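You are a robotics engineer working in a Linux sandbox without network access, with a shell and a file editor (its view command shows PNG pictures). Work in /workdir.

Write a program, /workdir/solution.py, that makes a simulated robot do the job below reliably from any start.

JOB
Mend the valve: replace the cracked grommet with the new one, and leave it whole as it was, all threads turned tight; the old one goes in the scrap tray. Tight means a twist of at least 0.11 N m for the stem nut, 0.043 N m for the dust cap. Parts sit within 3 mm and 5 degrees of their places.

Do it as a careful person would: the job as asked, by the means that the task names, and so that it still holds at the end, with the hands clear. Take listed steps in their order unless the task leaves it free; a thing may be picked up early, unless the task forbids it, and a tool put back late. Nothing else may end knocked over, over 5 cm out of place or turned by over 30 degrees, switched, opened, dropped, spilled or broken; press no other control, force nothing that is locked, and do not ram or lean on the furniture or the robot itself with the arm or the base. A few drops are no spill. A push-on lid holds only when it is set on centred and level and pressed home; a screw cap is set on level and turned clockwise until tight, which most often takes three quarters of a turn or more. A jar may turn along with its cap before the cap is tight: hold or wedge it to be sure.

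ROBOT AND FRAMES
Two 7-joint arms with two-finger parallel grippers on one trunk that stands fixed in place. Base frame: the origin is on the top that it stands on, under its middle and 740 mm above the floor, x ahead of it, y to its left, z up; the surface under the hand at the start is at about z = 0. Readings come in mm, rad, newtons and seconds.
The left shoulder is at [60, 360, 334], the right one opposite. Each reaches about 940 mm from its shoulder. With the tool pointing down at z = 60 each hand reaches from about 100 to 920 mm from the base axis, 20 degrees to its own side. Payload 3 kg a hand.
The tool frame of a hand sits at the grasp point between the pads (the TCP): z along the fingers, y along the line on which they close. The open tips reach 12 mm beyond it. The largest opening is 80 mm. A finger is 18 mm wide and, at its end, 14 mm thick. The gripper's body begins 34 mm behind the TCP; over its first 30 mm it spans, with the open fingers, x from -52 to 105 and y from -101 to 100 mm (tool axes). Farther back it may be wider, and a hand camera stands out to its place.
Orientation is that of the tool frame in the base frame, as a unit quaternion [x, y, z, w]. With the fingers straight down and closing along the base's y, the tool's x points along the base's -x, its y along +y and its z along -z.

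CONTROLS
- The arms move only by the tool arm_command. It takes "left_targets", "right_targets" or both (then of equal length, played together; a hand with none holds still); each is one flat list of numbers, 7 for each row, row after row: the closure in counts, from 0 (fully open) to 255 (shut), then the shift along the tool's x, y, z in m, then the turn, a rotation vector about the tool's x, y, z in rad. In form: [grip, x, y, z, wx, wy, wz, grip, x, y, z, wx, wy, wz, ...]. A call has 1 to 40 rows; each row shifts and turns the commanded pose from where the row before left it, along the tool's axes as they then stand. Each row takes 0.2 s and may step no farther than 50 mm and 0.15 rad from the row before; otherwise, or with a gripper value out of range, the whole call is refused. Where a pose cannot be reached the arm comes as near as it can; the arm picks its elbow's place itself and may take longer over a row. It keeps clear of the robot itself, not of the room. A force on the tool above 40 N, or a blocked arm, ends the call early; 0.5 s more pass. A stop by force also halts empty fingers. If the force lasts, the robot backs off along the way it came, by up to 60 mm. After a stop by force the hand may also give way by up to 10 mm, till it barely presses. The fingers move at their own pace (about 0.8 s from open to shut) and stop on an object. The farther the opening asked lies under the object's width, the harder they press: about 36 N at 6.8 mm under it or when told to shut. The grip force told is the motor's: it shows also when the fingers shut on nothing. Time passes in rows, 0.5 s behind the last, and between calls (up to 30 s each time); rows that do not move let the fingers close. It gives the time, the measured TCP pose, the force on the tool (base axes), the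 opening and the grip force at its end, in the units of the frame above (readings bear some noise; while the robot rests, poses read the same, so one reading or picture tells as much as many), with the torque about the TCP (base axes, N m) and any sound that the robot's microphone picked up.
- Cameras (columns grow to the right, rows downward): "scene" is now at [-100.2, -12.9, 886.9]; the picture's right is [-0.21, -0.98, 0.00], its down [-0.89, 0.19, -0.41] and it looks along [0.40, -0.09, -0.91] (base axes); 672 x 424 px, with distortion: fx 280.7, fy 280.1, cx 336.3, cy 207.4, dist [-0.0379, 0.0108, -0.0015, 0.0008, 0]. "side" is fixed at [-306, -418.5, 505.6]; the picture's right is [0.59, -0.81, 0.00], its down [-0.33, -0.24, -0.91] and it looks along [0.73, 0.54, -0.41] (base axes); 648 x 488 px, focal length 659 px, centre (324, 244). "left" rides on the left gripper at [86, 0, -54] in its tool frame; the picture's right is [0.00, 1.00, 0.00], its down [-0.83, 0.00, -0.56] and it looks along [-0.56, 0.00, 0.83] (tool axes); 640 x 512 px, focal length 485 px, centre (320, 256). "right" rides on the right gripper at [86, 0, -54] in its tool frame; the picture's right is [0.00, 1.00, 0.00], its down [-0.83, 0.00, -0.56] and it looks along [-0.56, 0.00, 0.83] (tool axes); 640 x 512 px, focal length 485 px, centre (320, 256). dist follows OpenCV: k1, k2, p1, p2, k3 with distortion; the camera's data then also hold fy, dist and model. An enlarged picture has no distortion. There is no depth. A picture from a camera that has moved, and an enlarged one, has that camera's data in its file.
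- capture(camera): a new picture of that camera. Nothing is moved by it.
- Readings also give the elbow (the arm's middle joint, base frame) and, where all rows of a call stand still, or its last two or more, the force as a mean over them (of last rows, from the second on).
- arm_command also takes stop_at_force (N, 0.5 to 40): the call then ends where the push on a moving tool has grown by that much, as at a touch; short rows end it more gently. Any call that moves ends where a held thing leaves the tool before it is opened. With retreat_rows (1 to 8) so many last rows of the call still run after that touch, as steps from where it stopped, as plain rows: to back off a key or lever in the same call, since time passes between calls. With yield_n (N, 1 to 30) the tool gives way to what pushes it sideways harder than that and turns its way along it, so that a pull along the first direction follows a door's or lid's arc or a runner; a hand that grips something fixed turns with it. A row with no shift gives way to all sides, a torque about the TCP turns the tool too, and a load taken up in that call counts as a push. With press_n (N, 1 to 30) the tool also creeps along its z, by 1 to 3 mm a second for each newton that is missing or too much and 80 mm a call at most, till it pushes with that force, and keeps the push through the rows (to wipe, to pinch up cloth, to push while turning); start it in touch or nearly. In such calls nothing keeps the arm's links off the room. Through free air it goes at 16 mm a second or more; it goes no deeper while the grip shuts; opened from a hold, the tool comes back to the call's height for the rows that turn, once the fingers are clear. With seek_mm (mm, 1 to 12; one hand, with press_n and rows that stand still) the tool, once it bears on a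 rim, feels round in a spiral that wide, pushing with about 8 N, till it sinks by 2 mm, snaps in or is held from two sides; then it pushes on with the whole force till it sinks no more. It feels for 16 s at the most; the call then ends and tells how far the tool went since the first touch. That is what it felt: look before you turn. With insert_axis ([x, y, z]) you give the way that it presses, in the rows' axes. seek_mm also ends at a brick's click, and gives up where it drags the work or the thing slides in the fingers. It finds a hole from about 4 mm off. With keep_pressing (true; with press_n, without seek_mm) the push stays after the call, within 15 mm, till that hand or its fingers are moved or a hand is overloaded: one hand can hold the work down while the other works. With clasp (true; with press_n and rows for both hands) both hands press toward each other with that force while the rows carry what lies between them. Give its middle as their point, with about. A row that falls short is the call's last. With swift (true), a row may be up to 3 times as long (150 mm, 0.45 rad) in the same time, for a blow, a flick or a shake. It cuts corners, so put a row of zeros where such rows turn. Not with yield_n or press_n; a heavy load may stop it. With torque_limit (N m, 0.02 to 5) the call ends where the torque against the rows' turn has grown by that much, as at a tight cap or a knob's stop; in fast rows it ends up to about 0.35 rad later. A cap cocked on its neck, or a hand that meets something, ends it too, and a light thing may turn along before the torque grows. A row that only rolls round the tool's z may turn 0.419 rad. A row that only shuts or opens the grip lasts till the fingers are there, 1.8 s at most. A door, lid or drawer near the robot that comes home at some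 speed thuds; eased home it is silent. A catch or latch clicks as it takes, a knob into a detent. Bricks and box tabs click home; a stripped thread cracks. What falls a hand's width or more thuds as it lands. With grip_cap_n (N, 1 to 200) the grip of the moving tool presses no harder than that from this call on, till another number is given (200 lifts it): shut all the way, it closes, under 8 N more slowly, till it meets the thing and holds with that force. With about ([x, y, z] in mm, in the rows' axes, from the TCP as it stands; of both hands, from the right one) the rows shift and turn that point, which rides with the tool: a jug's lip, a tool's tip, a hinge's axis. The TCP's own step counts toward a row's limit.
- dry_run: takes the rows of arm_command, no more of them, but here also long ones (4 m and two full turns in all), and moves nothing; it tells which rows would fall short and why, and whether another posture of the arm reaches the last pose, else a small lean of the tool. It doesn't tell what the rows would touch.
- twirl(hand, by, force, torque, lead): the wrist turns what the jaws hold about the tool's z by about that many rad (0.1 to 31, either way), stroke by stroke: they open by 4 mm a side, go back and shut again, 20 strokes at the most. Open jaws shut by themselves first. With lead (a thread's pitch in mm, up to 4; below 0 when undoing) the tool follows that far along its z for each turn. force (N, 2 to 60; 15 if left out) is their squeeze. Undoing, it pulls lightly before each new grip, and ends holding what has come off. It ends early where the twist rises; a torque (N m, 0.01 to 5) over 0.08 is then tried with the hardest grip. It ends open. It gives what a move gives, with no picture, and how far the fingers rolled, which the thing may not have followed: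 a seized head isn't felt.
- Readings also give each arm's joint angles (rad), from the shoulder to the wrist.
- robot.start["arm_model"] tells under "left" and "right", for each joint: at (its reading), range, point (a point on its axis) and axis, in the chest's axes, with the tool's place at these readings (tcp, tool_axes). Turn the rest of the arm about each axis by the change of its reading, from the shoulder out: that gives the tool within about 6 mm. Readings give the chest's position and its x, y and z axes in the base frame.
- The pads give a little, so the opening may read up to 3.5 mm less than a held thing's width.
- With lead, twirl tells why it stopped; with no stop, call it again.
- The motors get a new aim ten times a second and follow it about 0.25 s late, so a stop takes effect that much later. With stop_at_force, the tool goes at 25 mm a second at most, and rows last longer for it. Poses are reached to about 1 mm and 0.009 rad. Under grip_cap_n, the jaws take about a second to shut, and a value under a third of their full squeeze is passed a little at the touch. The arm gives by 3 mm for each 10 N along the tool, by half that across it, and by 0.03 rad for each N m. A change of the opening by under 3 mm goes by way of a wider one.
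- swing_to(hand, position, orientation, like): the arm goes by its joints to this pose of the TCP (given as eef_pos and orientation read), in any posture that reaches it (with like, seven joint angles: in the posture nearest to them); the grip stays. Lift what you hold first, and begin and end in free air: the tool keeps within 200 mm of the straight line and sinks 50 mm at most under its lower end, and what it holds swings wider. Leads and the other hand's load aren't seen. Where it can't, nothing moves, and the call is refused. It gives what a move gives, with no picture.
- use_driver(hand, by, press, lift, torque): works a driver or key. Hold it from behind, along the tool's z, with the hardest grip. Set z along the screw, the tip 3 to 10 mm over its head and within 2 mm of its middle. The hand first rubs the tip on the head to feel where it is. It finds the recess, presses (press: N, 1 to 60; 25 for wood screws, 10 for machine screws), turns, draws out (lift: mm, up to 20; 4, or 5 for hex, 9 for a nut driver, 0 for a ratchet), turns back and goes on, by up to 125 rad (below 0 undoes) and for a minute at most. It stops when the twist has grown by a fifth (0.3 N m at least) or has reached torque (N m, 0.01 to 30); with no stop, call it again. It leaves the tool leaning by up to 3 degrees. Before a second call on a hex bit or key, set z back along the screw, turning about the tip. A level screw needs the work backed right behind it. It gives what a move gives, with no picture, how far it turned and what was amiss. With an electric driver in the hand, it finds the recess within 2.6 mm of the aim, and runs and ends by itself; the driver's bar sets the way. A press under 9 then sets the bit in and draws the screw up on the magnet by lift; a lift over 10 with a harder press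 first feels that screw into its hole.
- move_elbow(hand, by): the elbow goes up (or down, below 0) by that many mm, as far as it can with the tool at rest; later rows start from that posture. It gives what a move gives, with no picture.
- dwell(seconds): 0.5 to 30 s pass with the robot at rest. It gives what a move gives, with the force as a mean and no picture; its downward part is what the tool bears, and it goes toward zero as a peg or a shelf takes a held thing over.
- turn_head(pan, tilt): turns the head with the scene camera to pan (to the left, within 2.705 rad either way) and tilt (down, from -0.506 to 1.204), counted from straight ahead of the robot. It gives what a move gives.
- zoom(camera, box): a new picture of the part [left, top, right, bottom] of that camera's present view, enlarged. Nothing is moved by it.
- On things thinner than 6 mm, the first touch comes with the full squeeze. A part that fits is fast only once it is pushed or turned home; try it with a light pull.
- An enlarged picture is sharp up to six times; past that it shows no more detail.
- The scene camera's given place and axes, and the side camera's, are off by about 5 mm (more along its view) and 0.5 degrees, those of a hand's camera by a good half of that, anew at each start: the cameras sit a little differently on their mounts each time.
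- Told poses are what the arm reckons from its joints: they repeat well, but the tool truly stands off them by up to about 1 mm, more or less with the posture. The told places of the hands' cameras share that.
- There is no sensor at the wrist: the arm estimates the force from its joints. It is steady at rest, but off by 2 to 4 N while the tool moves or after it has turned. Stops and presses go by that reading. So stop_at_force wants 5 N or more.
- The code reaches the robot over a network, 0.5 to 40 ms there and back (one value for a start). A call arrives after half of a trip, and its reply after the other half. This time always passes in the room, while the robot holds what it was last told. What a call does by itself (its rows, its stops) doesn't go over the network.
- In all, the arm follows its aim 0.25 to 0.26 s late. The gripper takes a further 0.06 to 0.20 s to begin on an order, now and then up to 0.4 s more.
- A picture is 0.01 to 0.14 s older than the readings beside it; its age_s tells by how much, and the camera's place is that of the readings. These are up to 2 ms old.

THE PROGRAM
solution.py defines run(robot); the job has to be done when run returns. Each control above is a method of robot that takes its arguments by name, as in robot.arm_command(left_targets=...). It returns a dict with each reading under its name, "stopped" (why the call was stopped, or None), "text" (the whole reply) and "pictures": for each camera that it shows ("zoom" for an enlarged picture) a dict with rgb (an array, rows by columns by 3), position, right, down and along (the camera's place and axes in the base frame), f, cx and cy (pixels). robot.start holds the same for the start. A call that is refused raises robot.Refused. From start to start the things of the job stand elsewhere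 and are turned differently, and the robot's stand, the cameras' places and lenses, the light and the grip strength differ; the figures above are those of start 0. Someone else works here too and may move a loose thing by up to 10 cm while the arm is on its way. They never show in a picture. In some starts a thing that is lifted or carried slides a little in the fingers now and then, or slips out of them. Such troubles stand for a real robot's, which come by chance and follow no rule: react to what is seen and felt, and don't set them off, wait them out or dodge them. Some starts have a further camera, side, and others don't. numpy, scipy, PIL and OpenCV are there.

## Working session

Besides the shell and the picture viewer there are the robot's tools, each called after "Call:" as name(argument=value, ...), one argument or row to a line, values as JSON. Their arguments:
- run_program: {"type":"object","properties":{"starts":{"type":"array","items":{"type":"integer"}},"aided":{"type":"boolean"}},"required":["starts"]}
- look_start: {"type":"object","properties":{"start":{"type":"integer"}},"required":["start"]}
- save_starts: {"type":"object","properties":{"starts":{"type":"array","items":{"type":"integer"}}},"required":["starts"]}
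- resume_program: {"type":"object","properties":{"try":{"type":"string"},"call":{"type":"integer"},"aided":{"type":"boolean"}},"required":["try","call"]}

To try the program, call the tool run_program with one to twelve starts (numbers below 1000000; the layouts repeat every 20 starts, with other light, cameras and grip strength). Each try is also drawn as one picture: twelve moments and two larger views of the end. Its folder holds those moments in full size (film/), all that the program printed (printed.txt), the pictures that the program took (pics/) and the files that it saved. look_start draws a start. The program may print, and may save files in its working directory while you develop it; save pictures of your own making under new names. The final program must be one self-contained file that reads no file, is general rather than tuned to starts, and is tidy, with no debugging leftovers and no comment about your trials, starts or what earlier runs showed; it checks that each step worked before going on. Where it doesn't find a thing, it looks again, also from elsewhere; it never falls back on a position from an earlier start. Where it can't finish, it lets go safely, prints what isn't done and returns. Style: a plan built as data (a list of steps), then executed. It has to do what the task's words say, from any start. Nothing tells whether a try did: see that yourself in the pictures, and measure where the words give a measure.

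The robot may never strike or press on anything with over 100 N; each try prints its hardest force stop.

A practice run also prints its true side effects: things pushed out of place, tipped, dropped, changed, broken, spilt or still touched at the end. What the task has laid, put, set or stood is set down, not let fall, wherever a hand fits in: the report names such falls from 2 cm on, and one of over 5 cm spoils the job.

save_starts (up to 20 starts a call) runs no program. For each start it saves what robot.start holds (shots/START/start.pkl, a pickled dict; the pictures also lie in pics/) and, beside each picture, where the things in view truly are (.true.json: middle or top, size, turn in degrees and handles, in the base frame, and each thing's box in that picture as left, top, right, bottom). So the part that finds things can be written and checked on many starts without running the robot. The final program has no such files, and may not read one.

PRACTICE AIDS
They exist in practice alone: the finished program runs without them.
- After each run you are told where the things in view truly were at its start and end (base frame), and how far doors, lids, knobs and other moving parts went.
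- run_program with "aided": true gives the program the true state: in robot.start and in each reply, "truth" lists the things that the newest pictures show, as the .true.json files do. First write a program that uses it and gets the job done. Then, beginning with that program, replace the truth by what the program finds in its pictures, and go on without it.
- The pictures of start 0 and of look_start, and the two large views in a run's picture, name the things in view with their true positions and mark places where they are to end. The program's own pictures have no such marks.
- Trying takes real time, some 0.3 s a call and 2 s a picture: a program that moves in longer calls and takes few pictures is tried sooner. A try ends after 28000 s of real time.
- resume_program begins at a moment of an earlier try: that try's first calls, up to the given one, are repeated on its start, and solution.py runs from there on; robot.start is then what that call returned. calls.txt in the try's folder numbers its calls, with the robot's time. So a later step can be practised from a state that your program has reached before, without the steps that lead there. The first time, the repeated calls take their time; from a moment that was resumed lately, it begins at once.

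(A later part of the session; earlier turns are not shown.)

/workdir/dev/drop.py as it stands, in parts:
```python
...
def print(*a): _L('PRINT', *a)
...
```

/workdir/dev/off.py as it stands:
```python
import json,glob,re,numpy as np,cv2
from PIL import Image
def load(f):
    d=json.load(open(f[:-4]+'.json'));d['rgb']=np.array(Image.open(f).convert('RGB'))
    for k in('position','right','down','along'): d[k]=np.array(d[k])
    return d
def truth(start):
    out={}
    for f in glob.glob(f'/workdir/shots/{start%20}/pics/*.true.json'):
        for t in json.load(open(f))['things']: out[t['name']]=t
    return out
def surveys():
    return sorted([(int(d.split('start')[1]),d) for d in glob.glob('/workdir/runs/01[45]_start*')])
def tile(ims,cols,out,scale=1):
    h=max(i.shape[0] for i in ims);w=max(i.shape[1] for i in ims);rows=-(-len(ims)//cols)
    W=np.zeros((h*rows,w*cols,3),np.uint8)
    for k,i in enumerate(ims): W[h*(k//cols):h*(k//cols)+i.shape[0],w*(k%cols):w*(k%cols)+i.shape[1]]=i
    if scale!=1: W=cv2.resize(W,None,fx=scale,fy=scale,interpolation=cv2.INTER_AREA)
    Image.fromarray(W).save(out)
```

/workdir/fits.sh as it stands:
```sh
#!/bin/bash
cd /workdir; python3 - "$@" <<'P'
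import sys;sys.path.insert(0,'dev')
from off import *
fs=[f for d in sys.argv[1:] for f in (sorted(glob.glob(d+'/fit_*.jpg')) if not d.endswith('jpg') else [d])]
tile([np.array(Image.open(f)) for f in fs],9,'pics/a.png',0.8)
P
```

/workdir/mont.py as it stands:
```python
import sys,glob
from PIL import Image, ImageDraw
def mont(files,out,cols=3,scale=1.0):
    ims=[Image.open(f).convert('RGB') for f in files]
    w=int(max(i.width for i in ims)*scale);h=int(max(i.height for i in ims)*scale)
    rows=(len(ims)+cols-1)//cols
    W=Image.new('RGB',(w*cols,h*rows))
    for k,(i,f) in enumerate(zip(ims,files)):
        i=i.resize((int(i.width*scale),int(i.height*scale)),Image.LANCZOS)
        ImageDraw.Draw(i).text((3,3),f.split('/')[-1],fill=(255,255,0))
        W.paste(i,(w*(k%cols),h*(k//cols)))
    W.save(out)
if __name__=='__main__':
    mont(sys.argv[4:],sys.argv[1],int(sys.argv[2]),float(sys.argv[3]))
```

Call:
run_program(
  starts=[100,101,102,103,104,105,106,107,117,110],
)

```text
start 100: the program ran to its end; ended at 591 s after 480 calls; force stops 0; side effects: none; picture: runs/028_start100/film.png
truly, at the start (base frame, mm): new grommet middle [287.0, -8.0, 20.0], turned -80.0 degrees; seat washer middle [250.0, 100.0, 68.0], turned -90.0 degrees; stem nut middle [250.0, 100.0, 78.0], turned -90.0 degrees; dust cap middle [250.0, 100.0, 97.0], turned -90.0 degrees; cracked grommet middle [250.0, 100.0, 62.0], turned -90.0 degrees; scrap top [270.0, -160.0, 4.0], turned -90.0 degrees; leaflet middle [472.0, 152.0, 133.0], turned -99.0 degrees; peg stand middle [250.0, 300.0, 13.0], turned -90.0 degrees; round peg block middle [287.0, -8.0, 13.0], turned -80.0 degrees; scrap tray middle [270.0, -160.0, 14.0], turned -90.0 degrees;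 oil can middle [580.0, 651.0, 93.0], turned -70.0 degrees
truly, at the end (base frame, mm): new grommet middle [250.0, 100.0, 62.0], turned -79.0 degrees; seat washer middle [250.0, 100.0, 68.0], turned -151.0 degrees; stem nut middle [250.0, 100.0, 78.0], turned -159.0 degrees; dust cap middle [250.0, 100.0, 97.0], turned -102.0 degrees; cracked grommet middle [290.0, -161.0, 8.0], turned -22.0 degrees; scrap top [270.0, -160.0, 4.0], turned -90.0 degrees; oil can middle [580.0, 651.0, 93.0], turned -70.0 degrees; torch middle [560.0, -440.0, 22.0], turned -65.0 degrees
The valve is mended.

start 101: the program ran to its end; ended at 576 s after 474 calls; force stops 0; side effects: none; picture: runs/028_start101/film.png
truly, at the start (base frame, mm): new grommet middle [180.0, 25.0, 20.0], turned -107.0 degrees; seat washer middle [250.0, 150.0, 68.0], turned -90.0 degrees; stem nut middle [250.0, 150.0, 78.0], turned -90.0 degrees; dust cap middle [250.0, 150.0, 97.0], turned -90.0 degrees; cracked grommet middle [250.0, 150.0, 62.0], turned -90.0 degrees; scrap top [270.0, -110.0, 4.0], turned -90.0 degrees; leaflet middle [469.0, 197.0, 133.0], turned -78.0 degrees; scrap tray middle [270.0, -110.0, 14.0], turned -90.0 degrees; peg stand middle [250.0, 350.0, 13.0], turned -90.0 degrees; round peg block middle [180.0, 25.0, 13.0], turned -107.0 degrees
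truly, at the end (base frame, mm): new grommet middle [250.0, 150.0, 62.0], turned -108.0 degrees; seat washer middle [250.0, 150.0, 68.0], turned -60.0 degrees; stem nut middle [250.0, 150.0, 78.0], turned 87.0 degrees; dust cap middle [250.0, 150.0, 97.0], turned -89.0 degrees; cracked grommet middle [270.0, -112.0, 8.0], turned -53.0 degrees; scrap top [270.0, -110.0, 4.0], turned -90.0 degrees; torch middle [560.0, -390.0, 22.0], turned -65.0 degrees; oil can middle [580.0, 700.0, 93.0], turned -70.0 degrees; leaflet middle [469.0, 197.0, 133.0], turned -78.0 degrees; peg stand middle [250.0, 350.0, 13.0], turned -90.0 degrees
The valve is mended.

start 102: the program ran to its end; ended at 596 s after 508 calls; force stops 0; side effects: none; picture: runs/028_start102/film.png
truly, at the start (base frame, mm): new grommet middle [167.0, 34.0, 20.0], turned -125.0 degrees; seat washer middle [200.0, 150.0, 68.0], turned -90.0 degrees; stem nut middle [200.0, 150.0, 78.0], turned -90.0 degrees; dust cap middle [200.0, 150.0, 97.0], turned -90.0 degrees; cracked grommet middle [200.0, 150.0, 62.0], turned -90.0 degrees; scrap top [220.0, -110.0, 4.0], turned -90.0 degrees; leaflet middle [429.0, 261.0, 133.0], turned -90.0 degrees; peg stand middle [200.0, 350.0, 13.0], turned -90.0 degrees; oil can middle [530.0, 701.0, 93.0], turned -70.0 degrees
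truly, at the end (base frame, mm): new grommet middle [200.0, 150.0, 62.0], turned -127.0 degrees; seat washer middle [200.0, 150.0, 68.0], turned 143.0 degrees; stem nut middle [200.0, 150.0, 78.0], turned 35.0 degrees; dust cap middle [200.0, 150.0, 97.0], turned 24.0 degrees; cracked grommet middle [222.0, -113.0, 8.0], turned -66.0 degrees; scrap top [220.0, -110.0, 4.0], turned -90.0 degrees; torch middle [510.0, -390.0, 22.0], turned -65.0 degrees; leaflet middle [429.0, 261.0, 133.0], turned -90.0 degrees; oil can middle [530.0, 701.0, 93.0], turned -70.0 degrees
The valve is mended.

start 103: the program ran to its end; ended at 561 s after 452 calls; force stops 0; side effects: none; picture: runs/028_start103/film.png
truly, at the start (base frame, mm): new grommet middle [223.0, -24.0, 20.0], turned -72.0 degrees; seat washer middle [300.0, 100.0, 68.0], turned -90.0 degrees; stem nut middle [300.0, 100.0, 78.0], turned -90.0 degrees; dust cap middle [300.0, 100.0, 97.0], turned -90.0 degrees; cracked grommet middle [300.0, 100.0, 62.0], turned -90.0 degrees; scrap top [342.0, -33.0, 4.0], turned -91.0 degrees; leaflet middle [554.0, 61.0, 133.0], turned -100.0 degrees; scrap tray middle [342.0, -33.0, 14.0], turned -91.0 degrees; oil can middle [630.0, 650.0, 93.0], turned -70.0 degrees; peg stand middle [300.0, 300.0, 13.0], turned -90.0 degrees; round peg block middle [223.0, -24.0, 13.0], turned -72.0 degrees
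truly, at the end (base frame, mm): new grommet middle [300.0, 100.0, 62.0], turned -72.0 degrees; seat washer middle [300.0, 100.0, 68.0], turned -98.0 degrees; stem nut middle [300.0, 100.0, 78.0], turned 138.0 degrees; dust cap middle [300.0, 100.0, 97.0], turned 81.0 degrees; cracked grommet middle [343.0, -38.0, 8.0], turned 164.0 degrees; scrap top [342.0, -33.0, 4.0], turned -91.0 degrees; torch middle [610.0, -440.0, 22.0], turned -65.0 degrees; oil can middle [630.0, 650.0, 93.0], turned -70.0 degrees; peg stand middle [300.0, 300.0, 13.0], turned -90.0 degrees
The valve is mended.

start 104: the program ran to its end; ended at 584 s after 490 calls; force stops 0; side effects: none; picture: runs/028_start104/film.png
truly, at the start (base frame, mm): new grommet middle [252.0, -69.0, 20.0], turned -100.0 degrees; seat washer middle [300.0, 100.0, 68.0], turned -90.0 degrees; stem nut middle [300.0, 100.0, 78.0], turned -90.0 degrees; dust cap middle [300.0, 100.0, 97.0], turned -90.0 degrees; cracked grommet middle [300.0, 100.0, 62.0], turned -90.0 degrees; scrap top [356.0, -48.0, 4.0], turned 83.0 degrees; leaflet middle [569.0, 52.0, 133.0], turned -86.0 degrees; peg stand middle [300.0, 300.0, 13.0], turned -90.0 degrees; oil can middle [630.0, 650.0, 93.0], turned -70.0 degrees; scrap tray middle [356.0, -48.0, 14.0], turned 83.0 degrees; torch middle [610.0, -440.0, 22.0], turned -65.0 degrees
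truly, at the end (base frame, mm): new grommet middle [300.0, 100.0, 62.0], turned -103.0 degrees; seat washer middle [300.0, 100.0, 68.0], turned -124.0 degrees; stem nut middle [300.0, 100.0, 78.0], turned -167.0 degrees; dust cap middle [300.0, 100.0, 97.0], turned 66.0 degrees; cracked grommet middle [357.0, -50.0, 8.0], turned -52.0 degrees; scrap top [357.0, -48.0, 4.0], turned 83.0 degrees; torch middle [610.0, -440.0, 22.0], turned -65.0 degrees; oil can middle [630.0, 650.0, 93.0], turned -70.0 degrees; peg stand middle [300.0, 300.0, 13.0], turned -90.0 degrees
The valve is mended.

start 105: the program ran to its end; ended at 582 s after 469 calls; force stops 0; side effects: none; picture: runs/028_start105/film.png
truly, at the start (base frame, mm): new grommet middle [144.0, -78.0, 20.0], turned -74.0 degrees; seat washer middle [200.0, 50.0, 68.0], turned -90.0 degrees; stem nut middle [200.0, 50.0, 78.0], turned -90.0 degrees; dust cap middle [200.0, 50.0, 97.0], turned -90.0 degrees; cracked grommet middle [200.0, 50.0, 62.0], turned -90.0 degrees; scrap top [220.0, -210.0, 4.0], turned -90.0 degrees; leaflet middle [405.0, 152.0, 133.0], turned -73.0 degrees; torch middle [510.0, -490.0, 22.0], turned -65.0 degrees
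truly, at the end (base frame, mm): seat washer middle [200.0, 50.0, 68.0], turned 26.0 degrees; stem nut middle [200.0, 50.0, 78.0], turned 102.0 degrees; dust cap middle [200.0, 50.0, 97.0], turned 88.0 degrees; cracked grommet middle [220.0, -207.0, 8.0], turned -125.0 degrees; scrap top [220.0, -210.0, 4.0], turned -90.0 degrees; oil can middle [530.0, 601.0, 93.0], turned -70.0 degrees; torch middle [510.0, -490.0, 22.0], turned -65.0 degrees
The valve is mended.

start 106: the program ran to its end; ended at 11 s after 12 calls; force stops 1, the hardest at 40 N; side effects: none; picture: runs/028_start106/film.png
truly, at the start (base frame, mm): new grommet middle [320.0, -224.0, 20.0], turned -100.0 degrees; seat washer middle [250.0, 0.0, 68.0], turned -90.0 degrees; stem nut middle [250.0, 0.0, 78.0], turned -90.0 degrees; dust cap middle [250.0, 0.0, 97.0], turned -90.0 degrees; cracked grommet middle [250.0, 0.0, 62.0], turned -90.0 degrees; scrap top [195.0, -226.0, 4.0], turned 4.0 degrees; round peg block middle [320.0, -224.0, 13.0], turned -100.0 degrees; torch middle [560.0, -540.0, 22.0], turned -65.0 degrees; leaflet middle [420.0, 113.0, 133.0], turned -86.0 degrees; scrap tray middle [195.0, -226.0, 14.0], turned 4.0 degrees
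truly, at the end (base frame, mm): new grommet middle [320.0, -224.0, 20.0], turned -100.0 degrees; seat washer middle [250.0, 0.0, 68.0], turned -90.0 degrees; stem nut middle [250.0, 0.0, 78.0], turned -90.0 degrees; dust cap middle [250.0, 0.0, 97.0], turned -90.0 degrees; cracked grommet middle [250.0, 0.0, 62.0], turned -90.0 degrees; scrap top [195.0, -226.0, 4.0], turned 4.0 degrees; leaflet middle [420.0, 113.0, 133.0], turned -86.0 degrees; torch middle [560.0, -540.0, 22.0], turned -65.0 degrees
find the valve, the new grommet and the tray: stopped in row 2 (left hand): the force on the tool passed its limit at 40 N (the readings are from afte
find the valve, the new grommet and the tray: stopped in row 1 (left hand): the arm was blocked (hand on something outside); the commanded pose is now
find the valve, the new grommet and the tray: stopped in row 1 (left hand): the arm was blocked (hand on something outside); the commanded pose is now
find the valve, the new grommet and the tray: stopped in row 1 (left hand): the arm was blocked (hand on something outside); the commanded pose is now
find the valve, the new grommet and the tray: stopped in row 1 (left hand): the arm was blocked (hand on something outside); the commanded pose is now
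Not done: find the valve, the new grommet and the tray; take the dust cap off; take the stem nut off; take the seat washer off; lay the cracked grommet in the s

start 107: the program ran to its end; ended at 658 s after 560 calls; force stops 0; side effects: none; picture: runs/028_start107/film.png
truly, at the start (base frame, mm): new grommet middle [265.0, 75.0, 20.0], turned -77.0 degrees; seat washer middle [300.0, 200.0, 68.0], turned -90.0 degrees; stem nut middle [300.0, 200.0, 78.0], turned -90.0 degrees; dust cap middle [300.0, 200.0, 97.0], turned -90.0 degrees; cracked grommet middle [300.0, 200.0, 62.0], turned -90.0 degrees; scrap top [320.0, -60.0, 4.0], turned -90.0 degrees; leaflet middle [565.0, 219.0, 133.0], turned -83.0 degrees; peg stand middle [300.0, 400.0, 13.0], turned -90.0 degrees; oil can middle [630.0, 750.0, 93.0], turned -70.0 degrees; scrap tray middle [320.0, -60.0, 14.0], turned -90.0 degrees; round peg block middle [265.0, 75.0, 13.0], turned -77.0 degrees
truly, at the end (base frame, mm): new grommet middle [300.0, 200.0, 62.0], turned -78.0 degrees; seat washer middle [300.0, 200.0, 68.0], turned 180.0 degrees; stem nut middle [300.0, 200.0, 78.0], turned 88.0 degrees; dust cap middle [300.0, 200.0, 97.0], turned -75.0 degrees; cracked grommet middle [320.0, -62.0, 8.0], turned -52.0 degrees; scrap top [320.0, -60.0, 4.0], turned -90.0 degrees; peg stand middle [300.0, 400.0, 13.0], turned -90.0 degrees; leaflet middle [565.0, 219.0, 133.0], turned -83.0 degrees; torch middle [610.0, -340.0, 22.0], turned -65.0 degrees
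fit the seat washer: the seat washer is not where it was
The valve is mended.

start 117: the program ran to its end; ended at 872 s after 657 calls; force stops 0; side effects: none; picture: runs/028_start117/film.png
truly, at the start (base frame, mm): new grommet middle [82.0, 110.0, 20.0], turned -115.0 degrees; seat washer middle [150.0, 200.0, 68.0], turned -90.0 degrees; stem nut middle [150.0, 200.0, 78.0], turned -90.0 degrees; dust cap middle [150.0, 200.0, 97.0], turned -90.0 degrees; cracked grommet middle [150.0, 200.0, 62.0], turned -90.0 degrees; scrap top [170.0, -60.0, 4.0], turned -90.0 degrees; leaflet middle [407.0, 139.0, 133.0], turned -95.0 degrees; oil can middle [480.0, 750.0, 93.0], turned -70.0 degrees
truly, at the end (base frame, mm): new grommet middle [149.0, 200.0, 62.0], turned -131.0 degrees; seat washer middle [149.0, 200.0, 68.0], turned -121.0 degrees; stem nut middle [150.0, 200.0, 78.0], turned -91.0 degrees; dust cap middle [150.0, 200.0, 97.0], turned -156.0 degrees; cracked grommet middle [171.0, -62.0, 8.0], turned -57.0 degrees; scrap top [170.0, -60.0, 4.0], turned -90.0 degrees; torch middle [460.0, -340.0, 22.0], turned -65.0 degrees; oil can middle [480.0, 750.0, 93.0], turned -70.0 degrees
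fit the seat washer: the seat washer is not where it was
The valve is mended.

start 110: the program ran to its end; ended at 593 s after 495 calls; force stops 0; side effects: none; picture: runs/028_start110/film.png
truly, at the start (base frame, mm): new grommet middle [130.0, -109.0, 20.0], turned -87.0 degrees; seat washer middle [200.0, 50.0, 68.0], turned -90.0 degrees; stem nut middle [200.0, 50.0, 78.0], turned -90.0 degrees; dust cap middle [200.0, 50.0, 97.0], turned -90.0 degrees; cracked grommet middle [200.0, 50.0, 62.0], turned -90.0 degrees; scrap top [220.0, -210.0, 4.0], turned -90.0 degrees; leaflet middle [473.0, 88.0, 133.0], turned -97.0 degrees; torch middle [510.0, -490.0, 22.0], turned -65.0 degrees; peg stand middle [200.0, 250.0, 13.0], turned -90.0 degrees
truly, at the end (base frame, mm): new grommet middle [200.0, 50.0, 62.0], turned -86.0 degrees; seat washer middle [200.0, 50.0, 68.0], turned 24.0 degrees; stem nut middle [200.0, 50.0, 78.0], turned 160.0 degrees; dust cap middle [200.0, 50.0, 97.0], turned 164.0 degrees; cracked grommet middle [220.0, -208.0, 8.0], turned -126.0 degrees; scrap top [220.0, -210.0, 4.0], turned -90.0 degrees; oil can middle [530.0, 600.0, 93.0], turned -70.0 degrees; torch middle [510.0, -490.0, 22.0], turned -65.0 degrees
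The valve is mended.
```

```bash
cd /workdir && cut -c1-330 runs/028_start106/log.txt | head -30; cat runs/028_start106/calls.txt | cut -c1-200 | head; ls runs/028_start106 runs/028_start106/pics
```

```text
> survey None
  #1 r t1 n4 [ 462.3 -360.   380.9] [ 0.  -0.1  0. ] w 80.1 ff 0.0 F [1 0 0] T -0.04 q3 0.0 q4 2.43   
  #2 r t3 n4 [ 429.9 -499.7  379.4] [24.6 -0.   0.2] w 80.1 ff 0.1 F [ 3 -1  2] T 0.0 q3 -0.3 q4 2.45   
  #3 l t4 n2 [630.   29.9 357.9] [0. 0. 0.] w 80.1 ff 0.1 F [ 0 -1  0] T 0.09 q3 0.1 q4 1.56 STOP stopped in row 2 (left hand): the force on the tool passed its limit at 40 N (the readings are from after the  ['the left wrist leant on something, up to 38 N', 'hardest press of base, trunk or arm so far: 34 N'] 
  !! stopped in row 2 (left hand): the force on the tool passed its limit at 40 N (the readings are from after the stop); the commanded pose is now the measured one
PRINT find the valve, the new grommet and the tray: stopped in row 2 (left hand): the force on the tool passed its limit at 40 N (the readings are from after the stop); the commanded pose is now the measured one
> regroup None
  > empty_hand
    #4 r t4 n1 [ 429.8 -499.8  379.4] [24.2  0.1  0. ] w 80.1 ff 0.0 F [ 2 -2  1] T 0.02 q3 -0.3 q4 2.45  ['hardest press of base, trunk or arm so far: 34 N'] 
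> survey None
  #5 l t5 n1 [628.4  30.6 358.1] [0.  0.3 0.2] w 80.1 ff 0.1 F [0 0 0] T 0.2 q3 0.1 q4 1.56 STOP stopped in row 1 (left hand): the arm was blocked (hand on something outside); the commanded pose is now the m ['the left wrist leant on something, up to 29 N', 'hardest press of base, trunk or arm so far: 34 N'] 
  !! stopped in row 1 (left hand): the arm was blocked (hand on something outside); the commanded pose is now the measured one
PRINT find the valve, the new grommet and the tray: stopped in row 1 (left hand): the arm was blocked (hand on something outside); the commanded pose is now the measured one
> regroup None
  > empty_hand
    #6 r t6 n1 [ 429.7 -499.9  379.4] [24.2  0.1  0. ] w 80.1 ff 0.1 F [ 2 -2  1] T 0.04 q3 -0.3 q4 2.45  ['hardest press of base, trunk or arm so far: 34 N'] 
> survey None
  #7 l t7 n1 [627.   31.2 358.5] [0.  0.6 0.3] w 80.1 ff 0.0 F [ 0  0 -1] T -0.02 q3 0.1 q4 1.56 STOP stopped in row 1 (left hand): the arm was blocked (hand on something outside); the commanded pose is now the m ['the left wrist leant on something, up to 34 N', 'hardest press of base, trunk or arm so far: 34 N'] 
  !! stopped in row 1 (left hand): the arm was blocked (hand on something outside); the commanded pose is now the measured one
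PRINT find the valve, the new grommet and the tray: stopped in row 1 (left hand): the arm was blocked (hand on something outside); the commanded pose is now the measured one
> regroup None
  > empty_hand
    #8 r t7 n1 [ 429.7 -499.9  379.4] [24.2  0.1  0. ] w 80.1 ff 0.0 F [ 2 -2  1] T 0.11 q3 -0.3 q4 2.45  ['hardest press of base, trunk or arm so far: 34 N'] 
> survey None
  #9 l t8 n1 [625.8  31.5 358.8] [0.  0.9 0.5] w 80.1 ff 0.0 F [ 0 -2 -1] T 0.14 q3 0.1 q4 1.56 STOP stopped in row 1 (left hand): the arm was blocked (hand on something outside); the commanded pose is now the m ['the left wrist leant on something, up to 37 N', 'hardest press of base, trunk or arm so far: 37 N'] 
  !! stopped in row 1 (left hand): the arm was blocked (hand on something outside); the commanded pose is now the measured one
PRINT find the valve, the new grommet and the tray: stopped in row 1 (left hand): the arm was blocked (hand on something outside); the commanded pose is now the measured one
> regroup None
  > empty_hand
    #10 r t9 n1 [ 429.8 -499.9  379.4] [24.2  0.1  0. ] w 80.1 ff 0.0 F [ 2 -2  2] T 0.06 q3 -0.3 q4 2.45  ['hardest press of base, trunk or arm so far: 37 N'] 
1 1.4 s arm_command
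2 2.7 s arm_command
3 3.6 s arm_command
4 4.3 s arm_command
5 5.1 s arm_command
6 5.8 s arm_command
7 6.6 s arm_command
8 7.3 s arm_command
9 8.2 s arm_command
10 8.9 s arm_command
runs/028_start106:
calls.txt
film
film.png
log.txt
pics
printed.txt
solution.py

runs/028_start106/pics:
000_left.json
000_left.png
000_right.json
000_right.png
000_scene.json
000_scene.png
000_side.json
000_side.png
```

View /workdir/runs/028_start106/film.png

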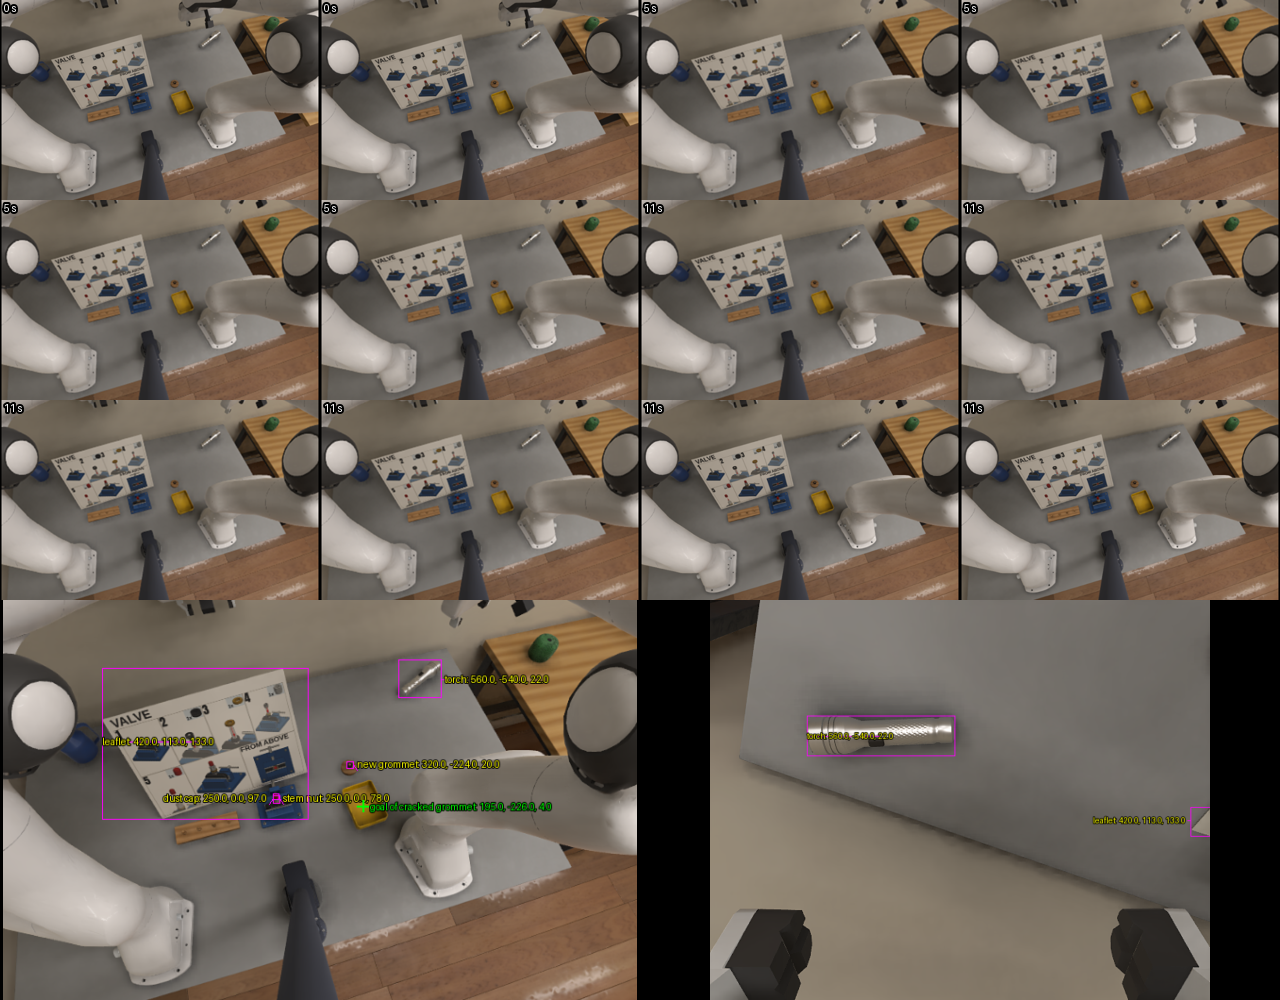

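```bash
cd /workdir && python3 mont.py pics/a.png 2 1 runs/028_start106/pics/000_side.png runs/028_start106/pics/000_scene.png runs/028_start106/pics/000_left.png runs/028_start106/pics/000_right.png; python3 - <<'P'
import pickle,glob
for f in sorted(glob.glob('shots/*/start.pkl'),key=lambda f:int(f.split('/')[1])):
    s=pickle.load(open(f,'rb'));print(f.split('/')[1],s['left_eef_pos'],s['right_eef_pos'],s['left_elbow'][2])
P
grep -h -m4 '#[1-4] ' runs/028_start10[05]/log.txt | cut -c1-80; cat runs/028_start106/pics/000_left.json
```

```text
0 [498.2, 289.5, 350.1] [582.3, -101.4, 380.2] 660.1
1 [479.9, 360.1, 370.3] [485.2, 1.1, 389.1] 656.0
2 [412.6, 467.5, 353.8] [484.7, 16.8, 294.4] 644.1
3 [570.5, 323.0, 308.9] [606.8, -166.8, 298.6] 656.0
4 [540.9, 413.6, 372.3] [663.8, -157.2, 383.3] 660.0
5 [498.9, 212.7, 302.1] [511.4, -229.1, 374.3] 660.0
6 [480.7, 66.7, 371.8] [422.4, -376.2, 293.0] 658.0
7 [446.1, 502.5, 366.8] [633.1, -9.0, 332.1] 654.9
8 [548.2, 419.4, 286.0] [631.6, -140.8, 351.2] 657.1
9 [422.1, 238.2, 383.8] [554.6, -184.5, 328.9] 646.0
10 [592.5, 181.3, 317.8] [546.3, -325.2, 367.4] 645.0
11 [547.3, 379.5, 383.6] [677.9, -142.1, 292.8] 660.2
12 [477.7, 278.1, 376.5] [543.1, -135.3, 284.7] 656.9
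13 [524.5, 295.4, 389.1] [583.1, -110.2, 365.2] 660.0
14 [394.9, 487.7, 390.0] [552.2, 8.2, 304.7] 638.2
15 [514.3, 261.3, 285.8] [615.2, -217.5, 340.3] 659.9
16 [531.7, 33.1, 293.2] [459.2, -313.5, 289.1] 638.1
17 [453.0, 495.5, 320.6] [479.1, 76.0, 365.7] 658.1
18 [462.1, 266.6, 369.9] [612.6, -220.5, 377.5] 654.9
19 [526.6, 364.2, 337.4] [582.8, -132.8, 352.2] 660.9
  #1 r t1 n1 [478.5 -79.4 380. ] [0.1 0.  0. ] w 80.0 ff 0.0 F [-1  0  0] T -0.1
  #2 r t4 n11 [ 429.1 -500.   379.7] [24.2  0.   0. ] w 80.0 ff 0.1 F [-2  1  0]
  #3 l t6 n4 [466.5 285.7 380.3] [ 0.  -0.1  0. ] w 80.0 ff 0.0 F [ 1  0 -2] T 0
  #4 l t8 n6 [430.8 500.1 379.8] [-24.4   0.1  -0.1] w 80.0 ff 0.1 F [ 1  0 -2] 
  #1 r t2 n6 [ 429.5 -500.3  379.9] [24.2 -0.   0.2] w 80.1 ff 0.0 F [-1  0  0] 
  #2 l t3 n4 [567.3 184.7 379.8] [ 0.1 -0.1 -0. ] w 80.1 ff 0.1 F [1 0 0] T -0.0
  #3 l t6 n9 [430.2 499.6 380.6] [-24.5  -0.2  -0.1] w 80.1 ff 0.1 F [ 1  0 -2] 
{"position": [544.7, 30.4, 405.9], "right": [-0.0005, 1.0, -0.0005], "down": [0.8272, 0.0007, 0.5619], "along": [0.5619, -0.0001, -0.8272], "f": 485.0, "cx": 320.0, "cy": 256.0, "age_s": 0.03}
```

View /workdir/pics/a.png

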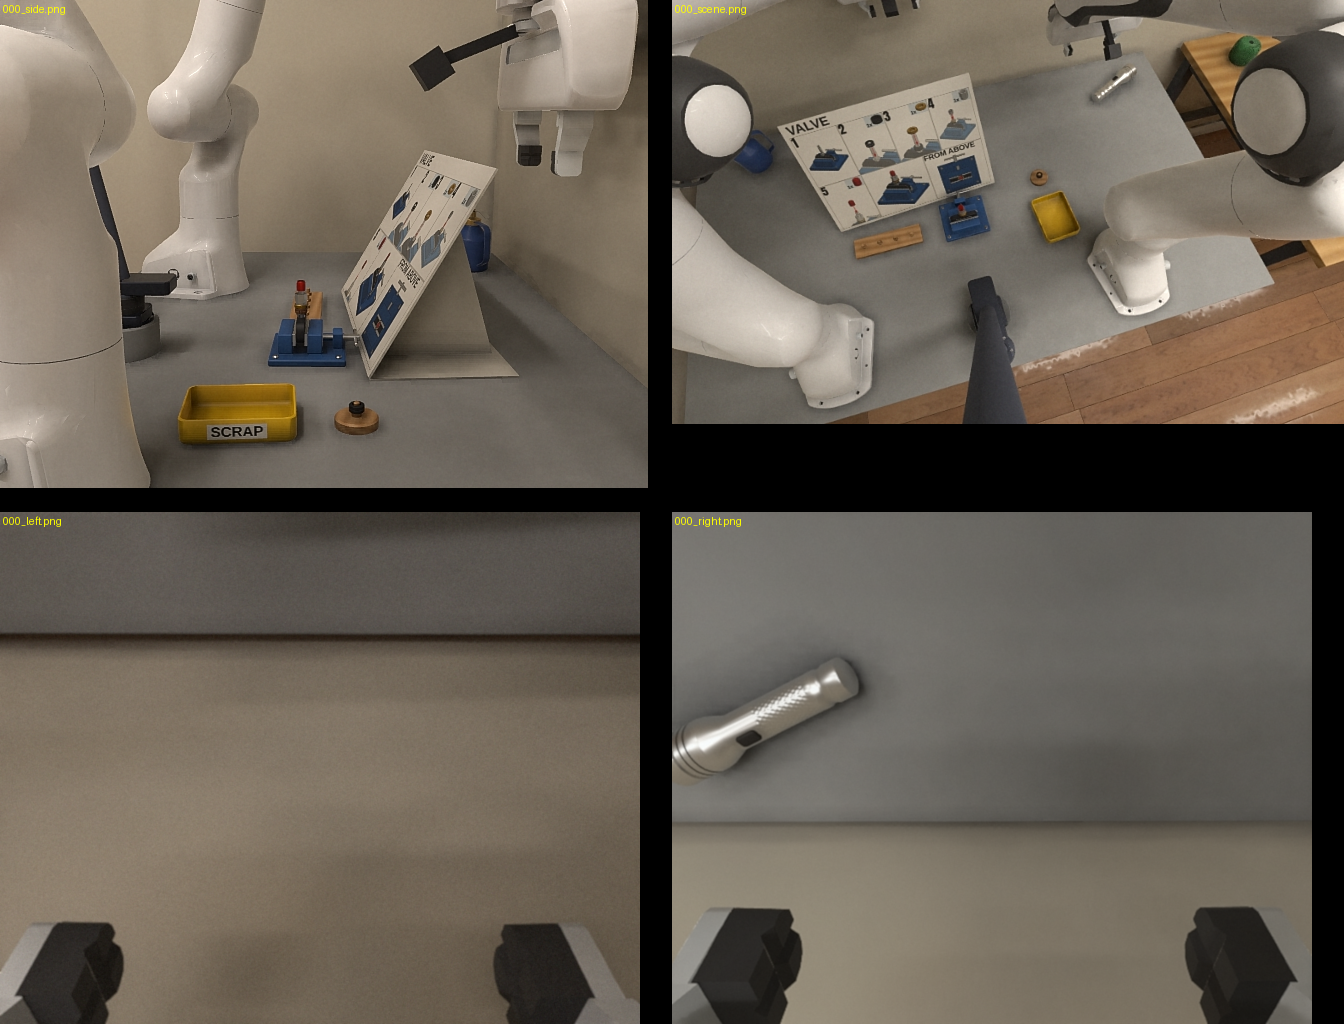

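Call:
save_starts(
  starts=[206,226,246,266,217,237,257,277,216,236,256,202,222,205,225,210,214,234,209,229],
)

```text
shots/206: start.pkl, pics/000_scene.true.json, pics/000_right.true.json, pics/000_left.true.json, pics/000_side.true.json
shots/226: start.pkl, pics/000_scene.true.json, pics/000_right.true.json, pics/000_left.true.json, pics/000_side.true.json
shots/246: start.pkl, pics/000_scene.true.json, pics/000_right.true.json, pics/000_left.true.json, pics/000_side.true.json
shots/266: start.pkl, pics/000_scene.true.json, pics/000_right.true.json, pics/000_left.true.json, pics/000_side.true.json
shots/217: start.pkl, pics/000_scene.true.json, pics/000_right.true.json, pics/000_left.true.json, pics/000_side.true.json
shots/237: start.pkl, pics/000_scene.true.json, pics/000_right.true.json, pics/000_left.true.json, pics/000_side.true.json
shots/257: start.pkl, pics/000_scene.true.json, pics/000_right.true.json, pics/000_left.true.json, pics/000_side.true.json
shots/277: start.pkl, pics/000_scene.true.json, pics/000_right.true.json, pics/000_left.true.json, pics/000_side.true.json
shots/216: start.pkl, pics/000_scene.true.json, pics/000_right.true.json, pics/000_left.true.json, pics/000_side.true.json
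shots/236: start.pkl, pics/000_scene.true.json, pics/000_right.true.json, pics/000_left.true.json, pics/000_side.true.json
shots/256: start.pkl, pics/000_scene.true.json, pics/000_right.true.json, pics/000_left.true.json, pics/000_side.true.json
shots/202: start.pkl, pics/000_scene.true.json, pics/000_right.true.json, pics/000_left.true.json, pics/000_side.true.json
shots/222: start.pkl, pics/000_scene.true.json, pics/000_right.true.json, pics/000_left.true.json, pics/000_side.true.json
shots/205: start.pkl, pics/000_scene.true.json, pics/000_right.true.json, pics/000_left.true.json, pics/000_side.true.json
shots/225: start.pkl, pics/000_scene.true.json, pics/000_right.true.json, pics/000_left.true.json, pics/000_side.true.json
shots/210: start.pkl, pics/000_scene.true.json, pics/000_right.true.json, pics/000_left.true.json, pics/000_side.true.json
shots/214: start.pkl, pics/000_scene.true.json, pics/000_right.true.json, pics/000_left.true.json, pics/000_side.true.json
shots/234: start.pkl, pics/000_scene.true.json, pics/000_right.true.json, pics/000_left.true.json, pics/000_side.true.json
shots/209: start.pkl, pics/000_scene.true.json, pics/000_right.true.json, pics/000_left.true.json, pics/000_side.true.json
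shots/229: start.pkl, pics/000_scene.true.json, pics/000_right.true.json, pics/000_left.true.json, pics/000_side.true.json
```

```bash
cd /workdir && for d in runs/028_start107 runs/028_start117; do grep -n -E "REC.*washer|PRINT|> seize|< seize" $d/log.txt | cut -c1-150 | tail -22; done
```

```text
349:      REC 257 seat washer None true None
357:      REC 263 seat washer None true None
383:      REC 276 seat washer None true None
391:      REC 279 seat washer None true None
405:      REC 282 seat washer None true None
413:      REC 285 seat washer None true None
421:      REC 288 seat washer <[ 480.59 -129.43 -127.99] tilt 90.0 spin 1 s 0.53> true None
428:      REC 291 seat washer None true None
437:      REC 295 seat washer None true None
445:      REC 298 seat washer <[182.35 232.98  -0.88] tilt 90.0 spin -176 s 0.54> true None
452:      REC 301 seat washer <[189.69 233.57  -8.57] tilt 0.0 spin 0 s 0.32> true None
456:    > seize seat washer
465:        REC 306 seat washer <[183.06 230.72   2.  ] tilt 0.0 spin 0 s 0.63> true None
471:        REC 309 seat washer <[183.11 230.5    2.  ] tilt 0.0 spin 0 s 0.58> true None
480:    < seize [[183.11 230.5   10.5 ] yaw -5 lean [0. 0. 0.]]
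489:    REC 319 seat washer <[299.19 201.07 117.13] tilt 0.5 spin -5 s 0.48> true None
505:      REC 328 seat washer <[300.68 198.79  70.06] tilt 0.0 spin 0 s 0.41> true None
510:    > seize stem nut
535:    < seize [[210.11 114.61  15.  ] yaw 180 lean [0. 0. 0.]]
711:    > seize dust cap
732:    < seize [[328.96  94.51  13.  ] yaw 159 lean [0. 0. 0.]]
898:PRINT The valve is mended.
418:PRINT fit the seat washer: the seat washer is not where it was
428:      REC 322 seat washer None true None
432:      REC 324 seat washer None true None
436:      REC 326 seat washer None true None
453:      REC 337 seat washer <[262.03 219.77   2.23] tilt 0.0 spin 0 s 0.65> true None
464:      REC 344 seat washer <[261.74 219.61   3.22] tilt 0.0 spin 0 s 0.61> true None
468:    > seize seat washer
475:        REC 347 seat washer <[262.08 219.65   2.  ] tilt 0.0 spin 0 s 0.64> true None
481:        REC 350 seat washer <[262.36 219.5    2.  ] tilt 0.0 spin 0 s 0.60> true None
490:    < seize [[262.93 219.44  12.88] yaw -6 lean [ 1. 10.  0.]]
515:      REC 370 seat washer <[239.74 110.07   2.  ] tilt 0.0 spin 0 s 0.65> true None
516:    > seize seat washer
523:        REC 373 seat washer <[239.78 110.29   2.  ] tilt 0.0 spin 0 s 0.64> true None
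529:        REC 376 seat washer <[239.6  110.52   2.  ] tilt 0.0 spin 0 s 0.60> true None
538:    < seize [[239.6  110.52  10.5 ] yaw -6 lean [0. 0. 0.]]
547:    REC 386 seat washer <[149.92 201.82 114.92] tilt 0.5 spin 84 s 0.47> true None
564:      REC 396 seat washer <[149.55 199.63  69.05] tilt 0.0 spin 0 s 0.44> true None
569:    > seize stem nut
593:    < seize [[199.54  59.95  15.  ] yaw 130 lean [0. 0. 0.]]
777:    > seize dust cap
798:    < seize [[159.39  99.96  13.  ] yaw 134 lean [0. 0. 0.]]
968:PRINT The valve is mended.
```

```bash
cd /workdir && sed -n 315,456p runs/028_start107/log.txt | grep -v '#' | grep -v roomiest | cut -c1-130; ./fits.sh runs/028_start107; ls runs/028_start107/pics | grep png | tr '\n' ' '
```

```text
      > untwist
      > untwist
        SWING [-0.01 -0.02  0.01  0.   -0.1  -0.01  0.07] [0.1 0.2 0.3] None
        SWING [ 0.06 -0.01 -0.05  0.   -0.07 -0.    0.05] [0.3 0.  0. ] None
      > see_loose seat washer 30
        REC 248 seat washer <[209.86 179.46   2.  ] tilt 0.0 spin 0 s 0.64> true None
      < see_loose <[209.86 179.46   2.  ] tilt 0.0 spin 0 s 0.64>
      > see_loose seat washer 6
        REC 251 seat washer None true None
        !! the seat washer is not where it was
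      !! the seat washer is not where it was
    !! the seat washer is not where it was
  !! the seat washer is not where it was
PRINT fit the seat washer: the seat washer is not where it was
> regroup seat washer
  > empty_hand
  > search seat washer
    > see_on_stem seat washer 100
      > untwist
      > untwist
      REC 255 seat washer None true None
      > untwist
      > untwist
      REC 257 seat washer None true None
      > untwist
      > untwist
        SWING [-0.09 -0.03  0.07  0.    0.09 -0.01 -0.06] [ 0.3 -0.2 -0.2] None
        SWING [-0.11 -0.01  0.1   0.    0.07 -0.01 -0.05] [ 0.1  0.  -0.3] None
      REC 263 seat washer None true None
    > look_round
    < look_round list
    > identify seat washer [181.21 230.47   8.  ]
      > go_to_see seat washer [181.21 230.47   8.  ]
        > untwist
        > untwist
        !! the right arm does not reach [158. 220. 128.]
      !! the right arm does not reach [158. 220. 128.]
    > identify seat washer [268.37  77.51   8.  ]
      > go_to_see seat washer [268.37  77.51   8.  ]
        > untwist
        > untwist
          SWING [-0.04  0.08  0.07  0.01 -0.12 -0.03  0.1 ] [0.3 0.2 0.1] None
          SWING [-0.05  0.04  0.07  0.   -0.09 -0.01  0.07] [-0.1  0.1  0.1] None
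          SWING [-0.04  0.02  0.06  0.   -0.08 -0.01  0.06] [0.2 0.1 0.2] None
      REC 276 seat washer None true None
    > identify seat washer [335.   217.64   8.  ]
      > go_to_see seat washer [335.   217.64   8.  ]
        > untwist
        > untwist
      REC 279 seat washer None true None
    > identify seat washer [ 150.84 -365.86    8.  ]
      > go_to_see seat washer [ 150.84 -365.86    8.  ]
          !! there is no room for the hand at the seat washer
        !! there is no room for the hand at the seat washer
      !! there is no room for the hand at the seat washer
    > identify seat washer [207.78 118.23   8.  ]
      > go_to_see seat washer [207.78 118.23   8.  ]
        > untwist
        > untwist
      REC 282 seat washer None true None
    > identify seat washer [325.85  95.51   8.  ]
      > go_to_see seat washer [325.85  95.51   8.  ]
        > untwist
        > untwist
      REC 285 seat washer None true None
    > identify seat washer [315.57 -61.97   8.  ]
      > go_to_see seat washer [315.57 -61.97   8.  ]
        > untwist
        > untwist
      REC 288 seat washer <[ 480.59 -129.43 -127.99] tilt 90.0 spin 1 s 0.53> true None
      > go_to_see seat washer [ 480.59 -129.43 -127.99]
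        > untwist
        > untwist
      REC 291 seat washer None true None
    > identify seat washer [250. 150.   0.]
      > go_to_see seat washer [250. 150.   0.]
        > untwist
        > untwist
      REC 295 seat washer None true None
    > identify seat washer [150. 150.   0.]
      > go_to_see seat washer [150. 150.   0.]
        > untwist
        > untwist
      REC 298 seat washer <[182.35 232.98  -0.88] tilt 90.0 spin -176 s 0.54> true None
      > go_to_see seat washer [182.35 232.98  -0.88]
        > untwist
        > untwist
      REC 301 seat washer <[189.69 233.57  -8.57] tilt 0.0 spin 0 s 0.32> true None
    < identify <[182.56 230.1    2.  ] tilt 0.0 spin 0 s 0.32>
> take seat washer
  > pick_up seat washer
    > seize seat washer
000_left.png 000_right.png 000_scene.png 000_side.png 007_zoom.png 012_zoom.png 048_zoom.png 053_zoom.png 056_zoom.png 060_zoom.png 068_zoom.png 099_zoom.png 127_right.png 129_zoom.png 136_zoom.png 140_zoom.png 185_right.png 187_zoom.png 194_zoom.png 201_zoom.png 212_right.png 214_zoom.png 220_zoom.png 224_zoom.png 235_right.png 240_zoom.png 246_zoom.png 251_zoom.png 255_zoom.png 264_zoom.png 274_zoom.png 282_zoom.png 285_zoom.png 289_zoom.png 291_zoom.png 298_zoom.png 301_zoom.png 312_zoom.png 315_zoom.png 318_zoom.png 321_zoom.png 325_zoom.png 328_zoom.png 332_zoom.png 335_zoom.png 338_zoom.png 344_zoom.png 347_zoom.png 357_zoom.png 367_zoom.png 374_zoom.png 377_zoom.png 386_zoom.png 404_zoom.png 405_zoom.png 406_zoom.png 434_zoom.png 435_zoom.png 447_zoom.png 448_zoom.png 460_zoom.png 461_zoom.png 495_zoom.png 498_zoom.png 501_zoom.png 509_zoom.png 525_zoom.png 526_zoom.png 527_zoom.png 540_zoom.png 541_zoom.png 553_zoom.png 554_zoom.png 600_zoom.png 604_right.png 608_zoom.png 
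```

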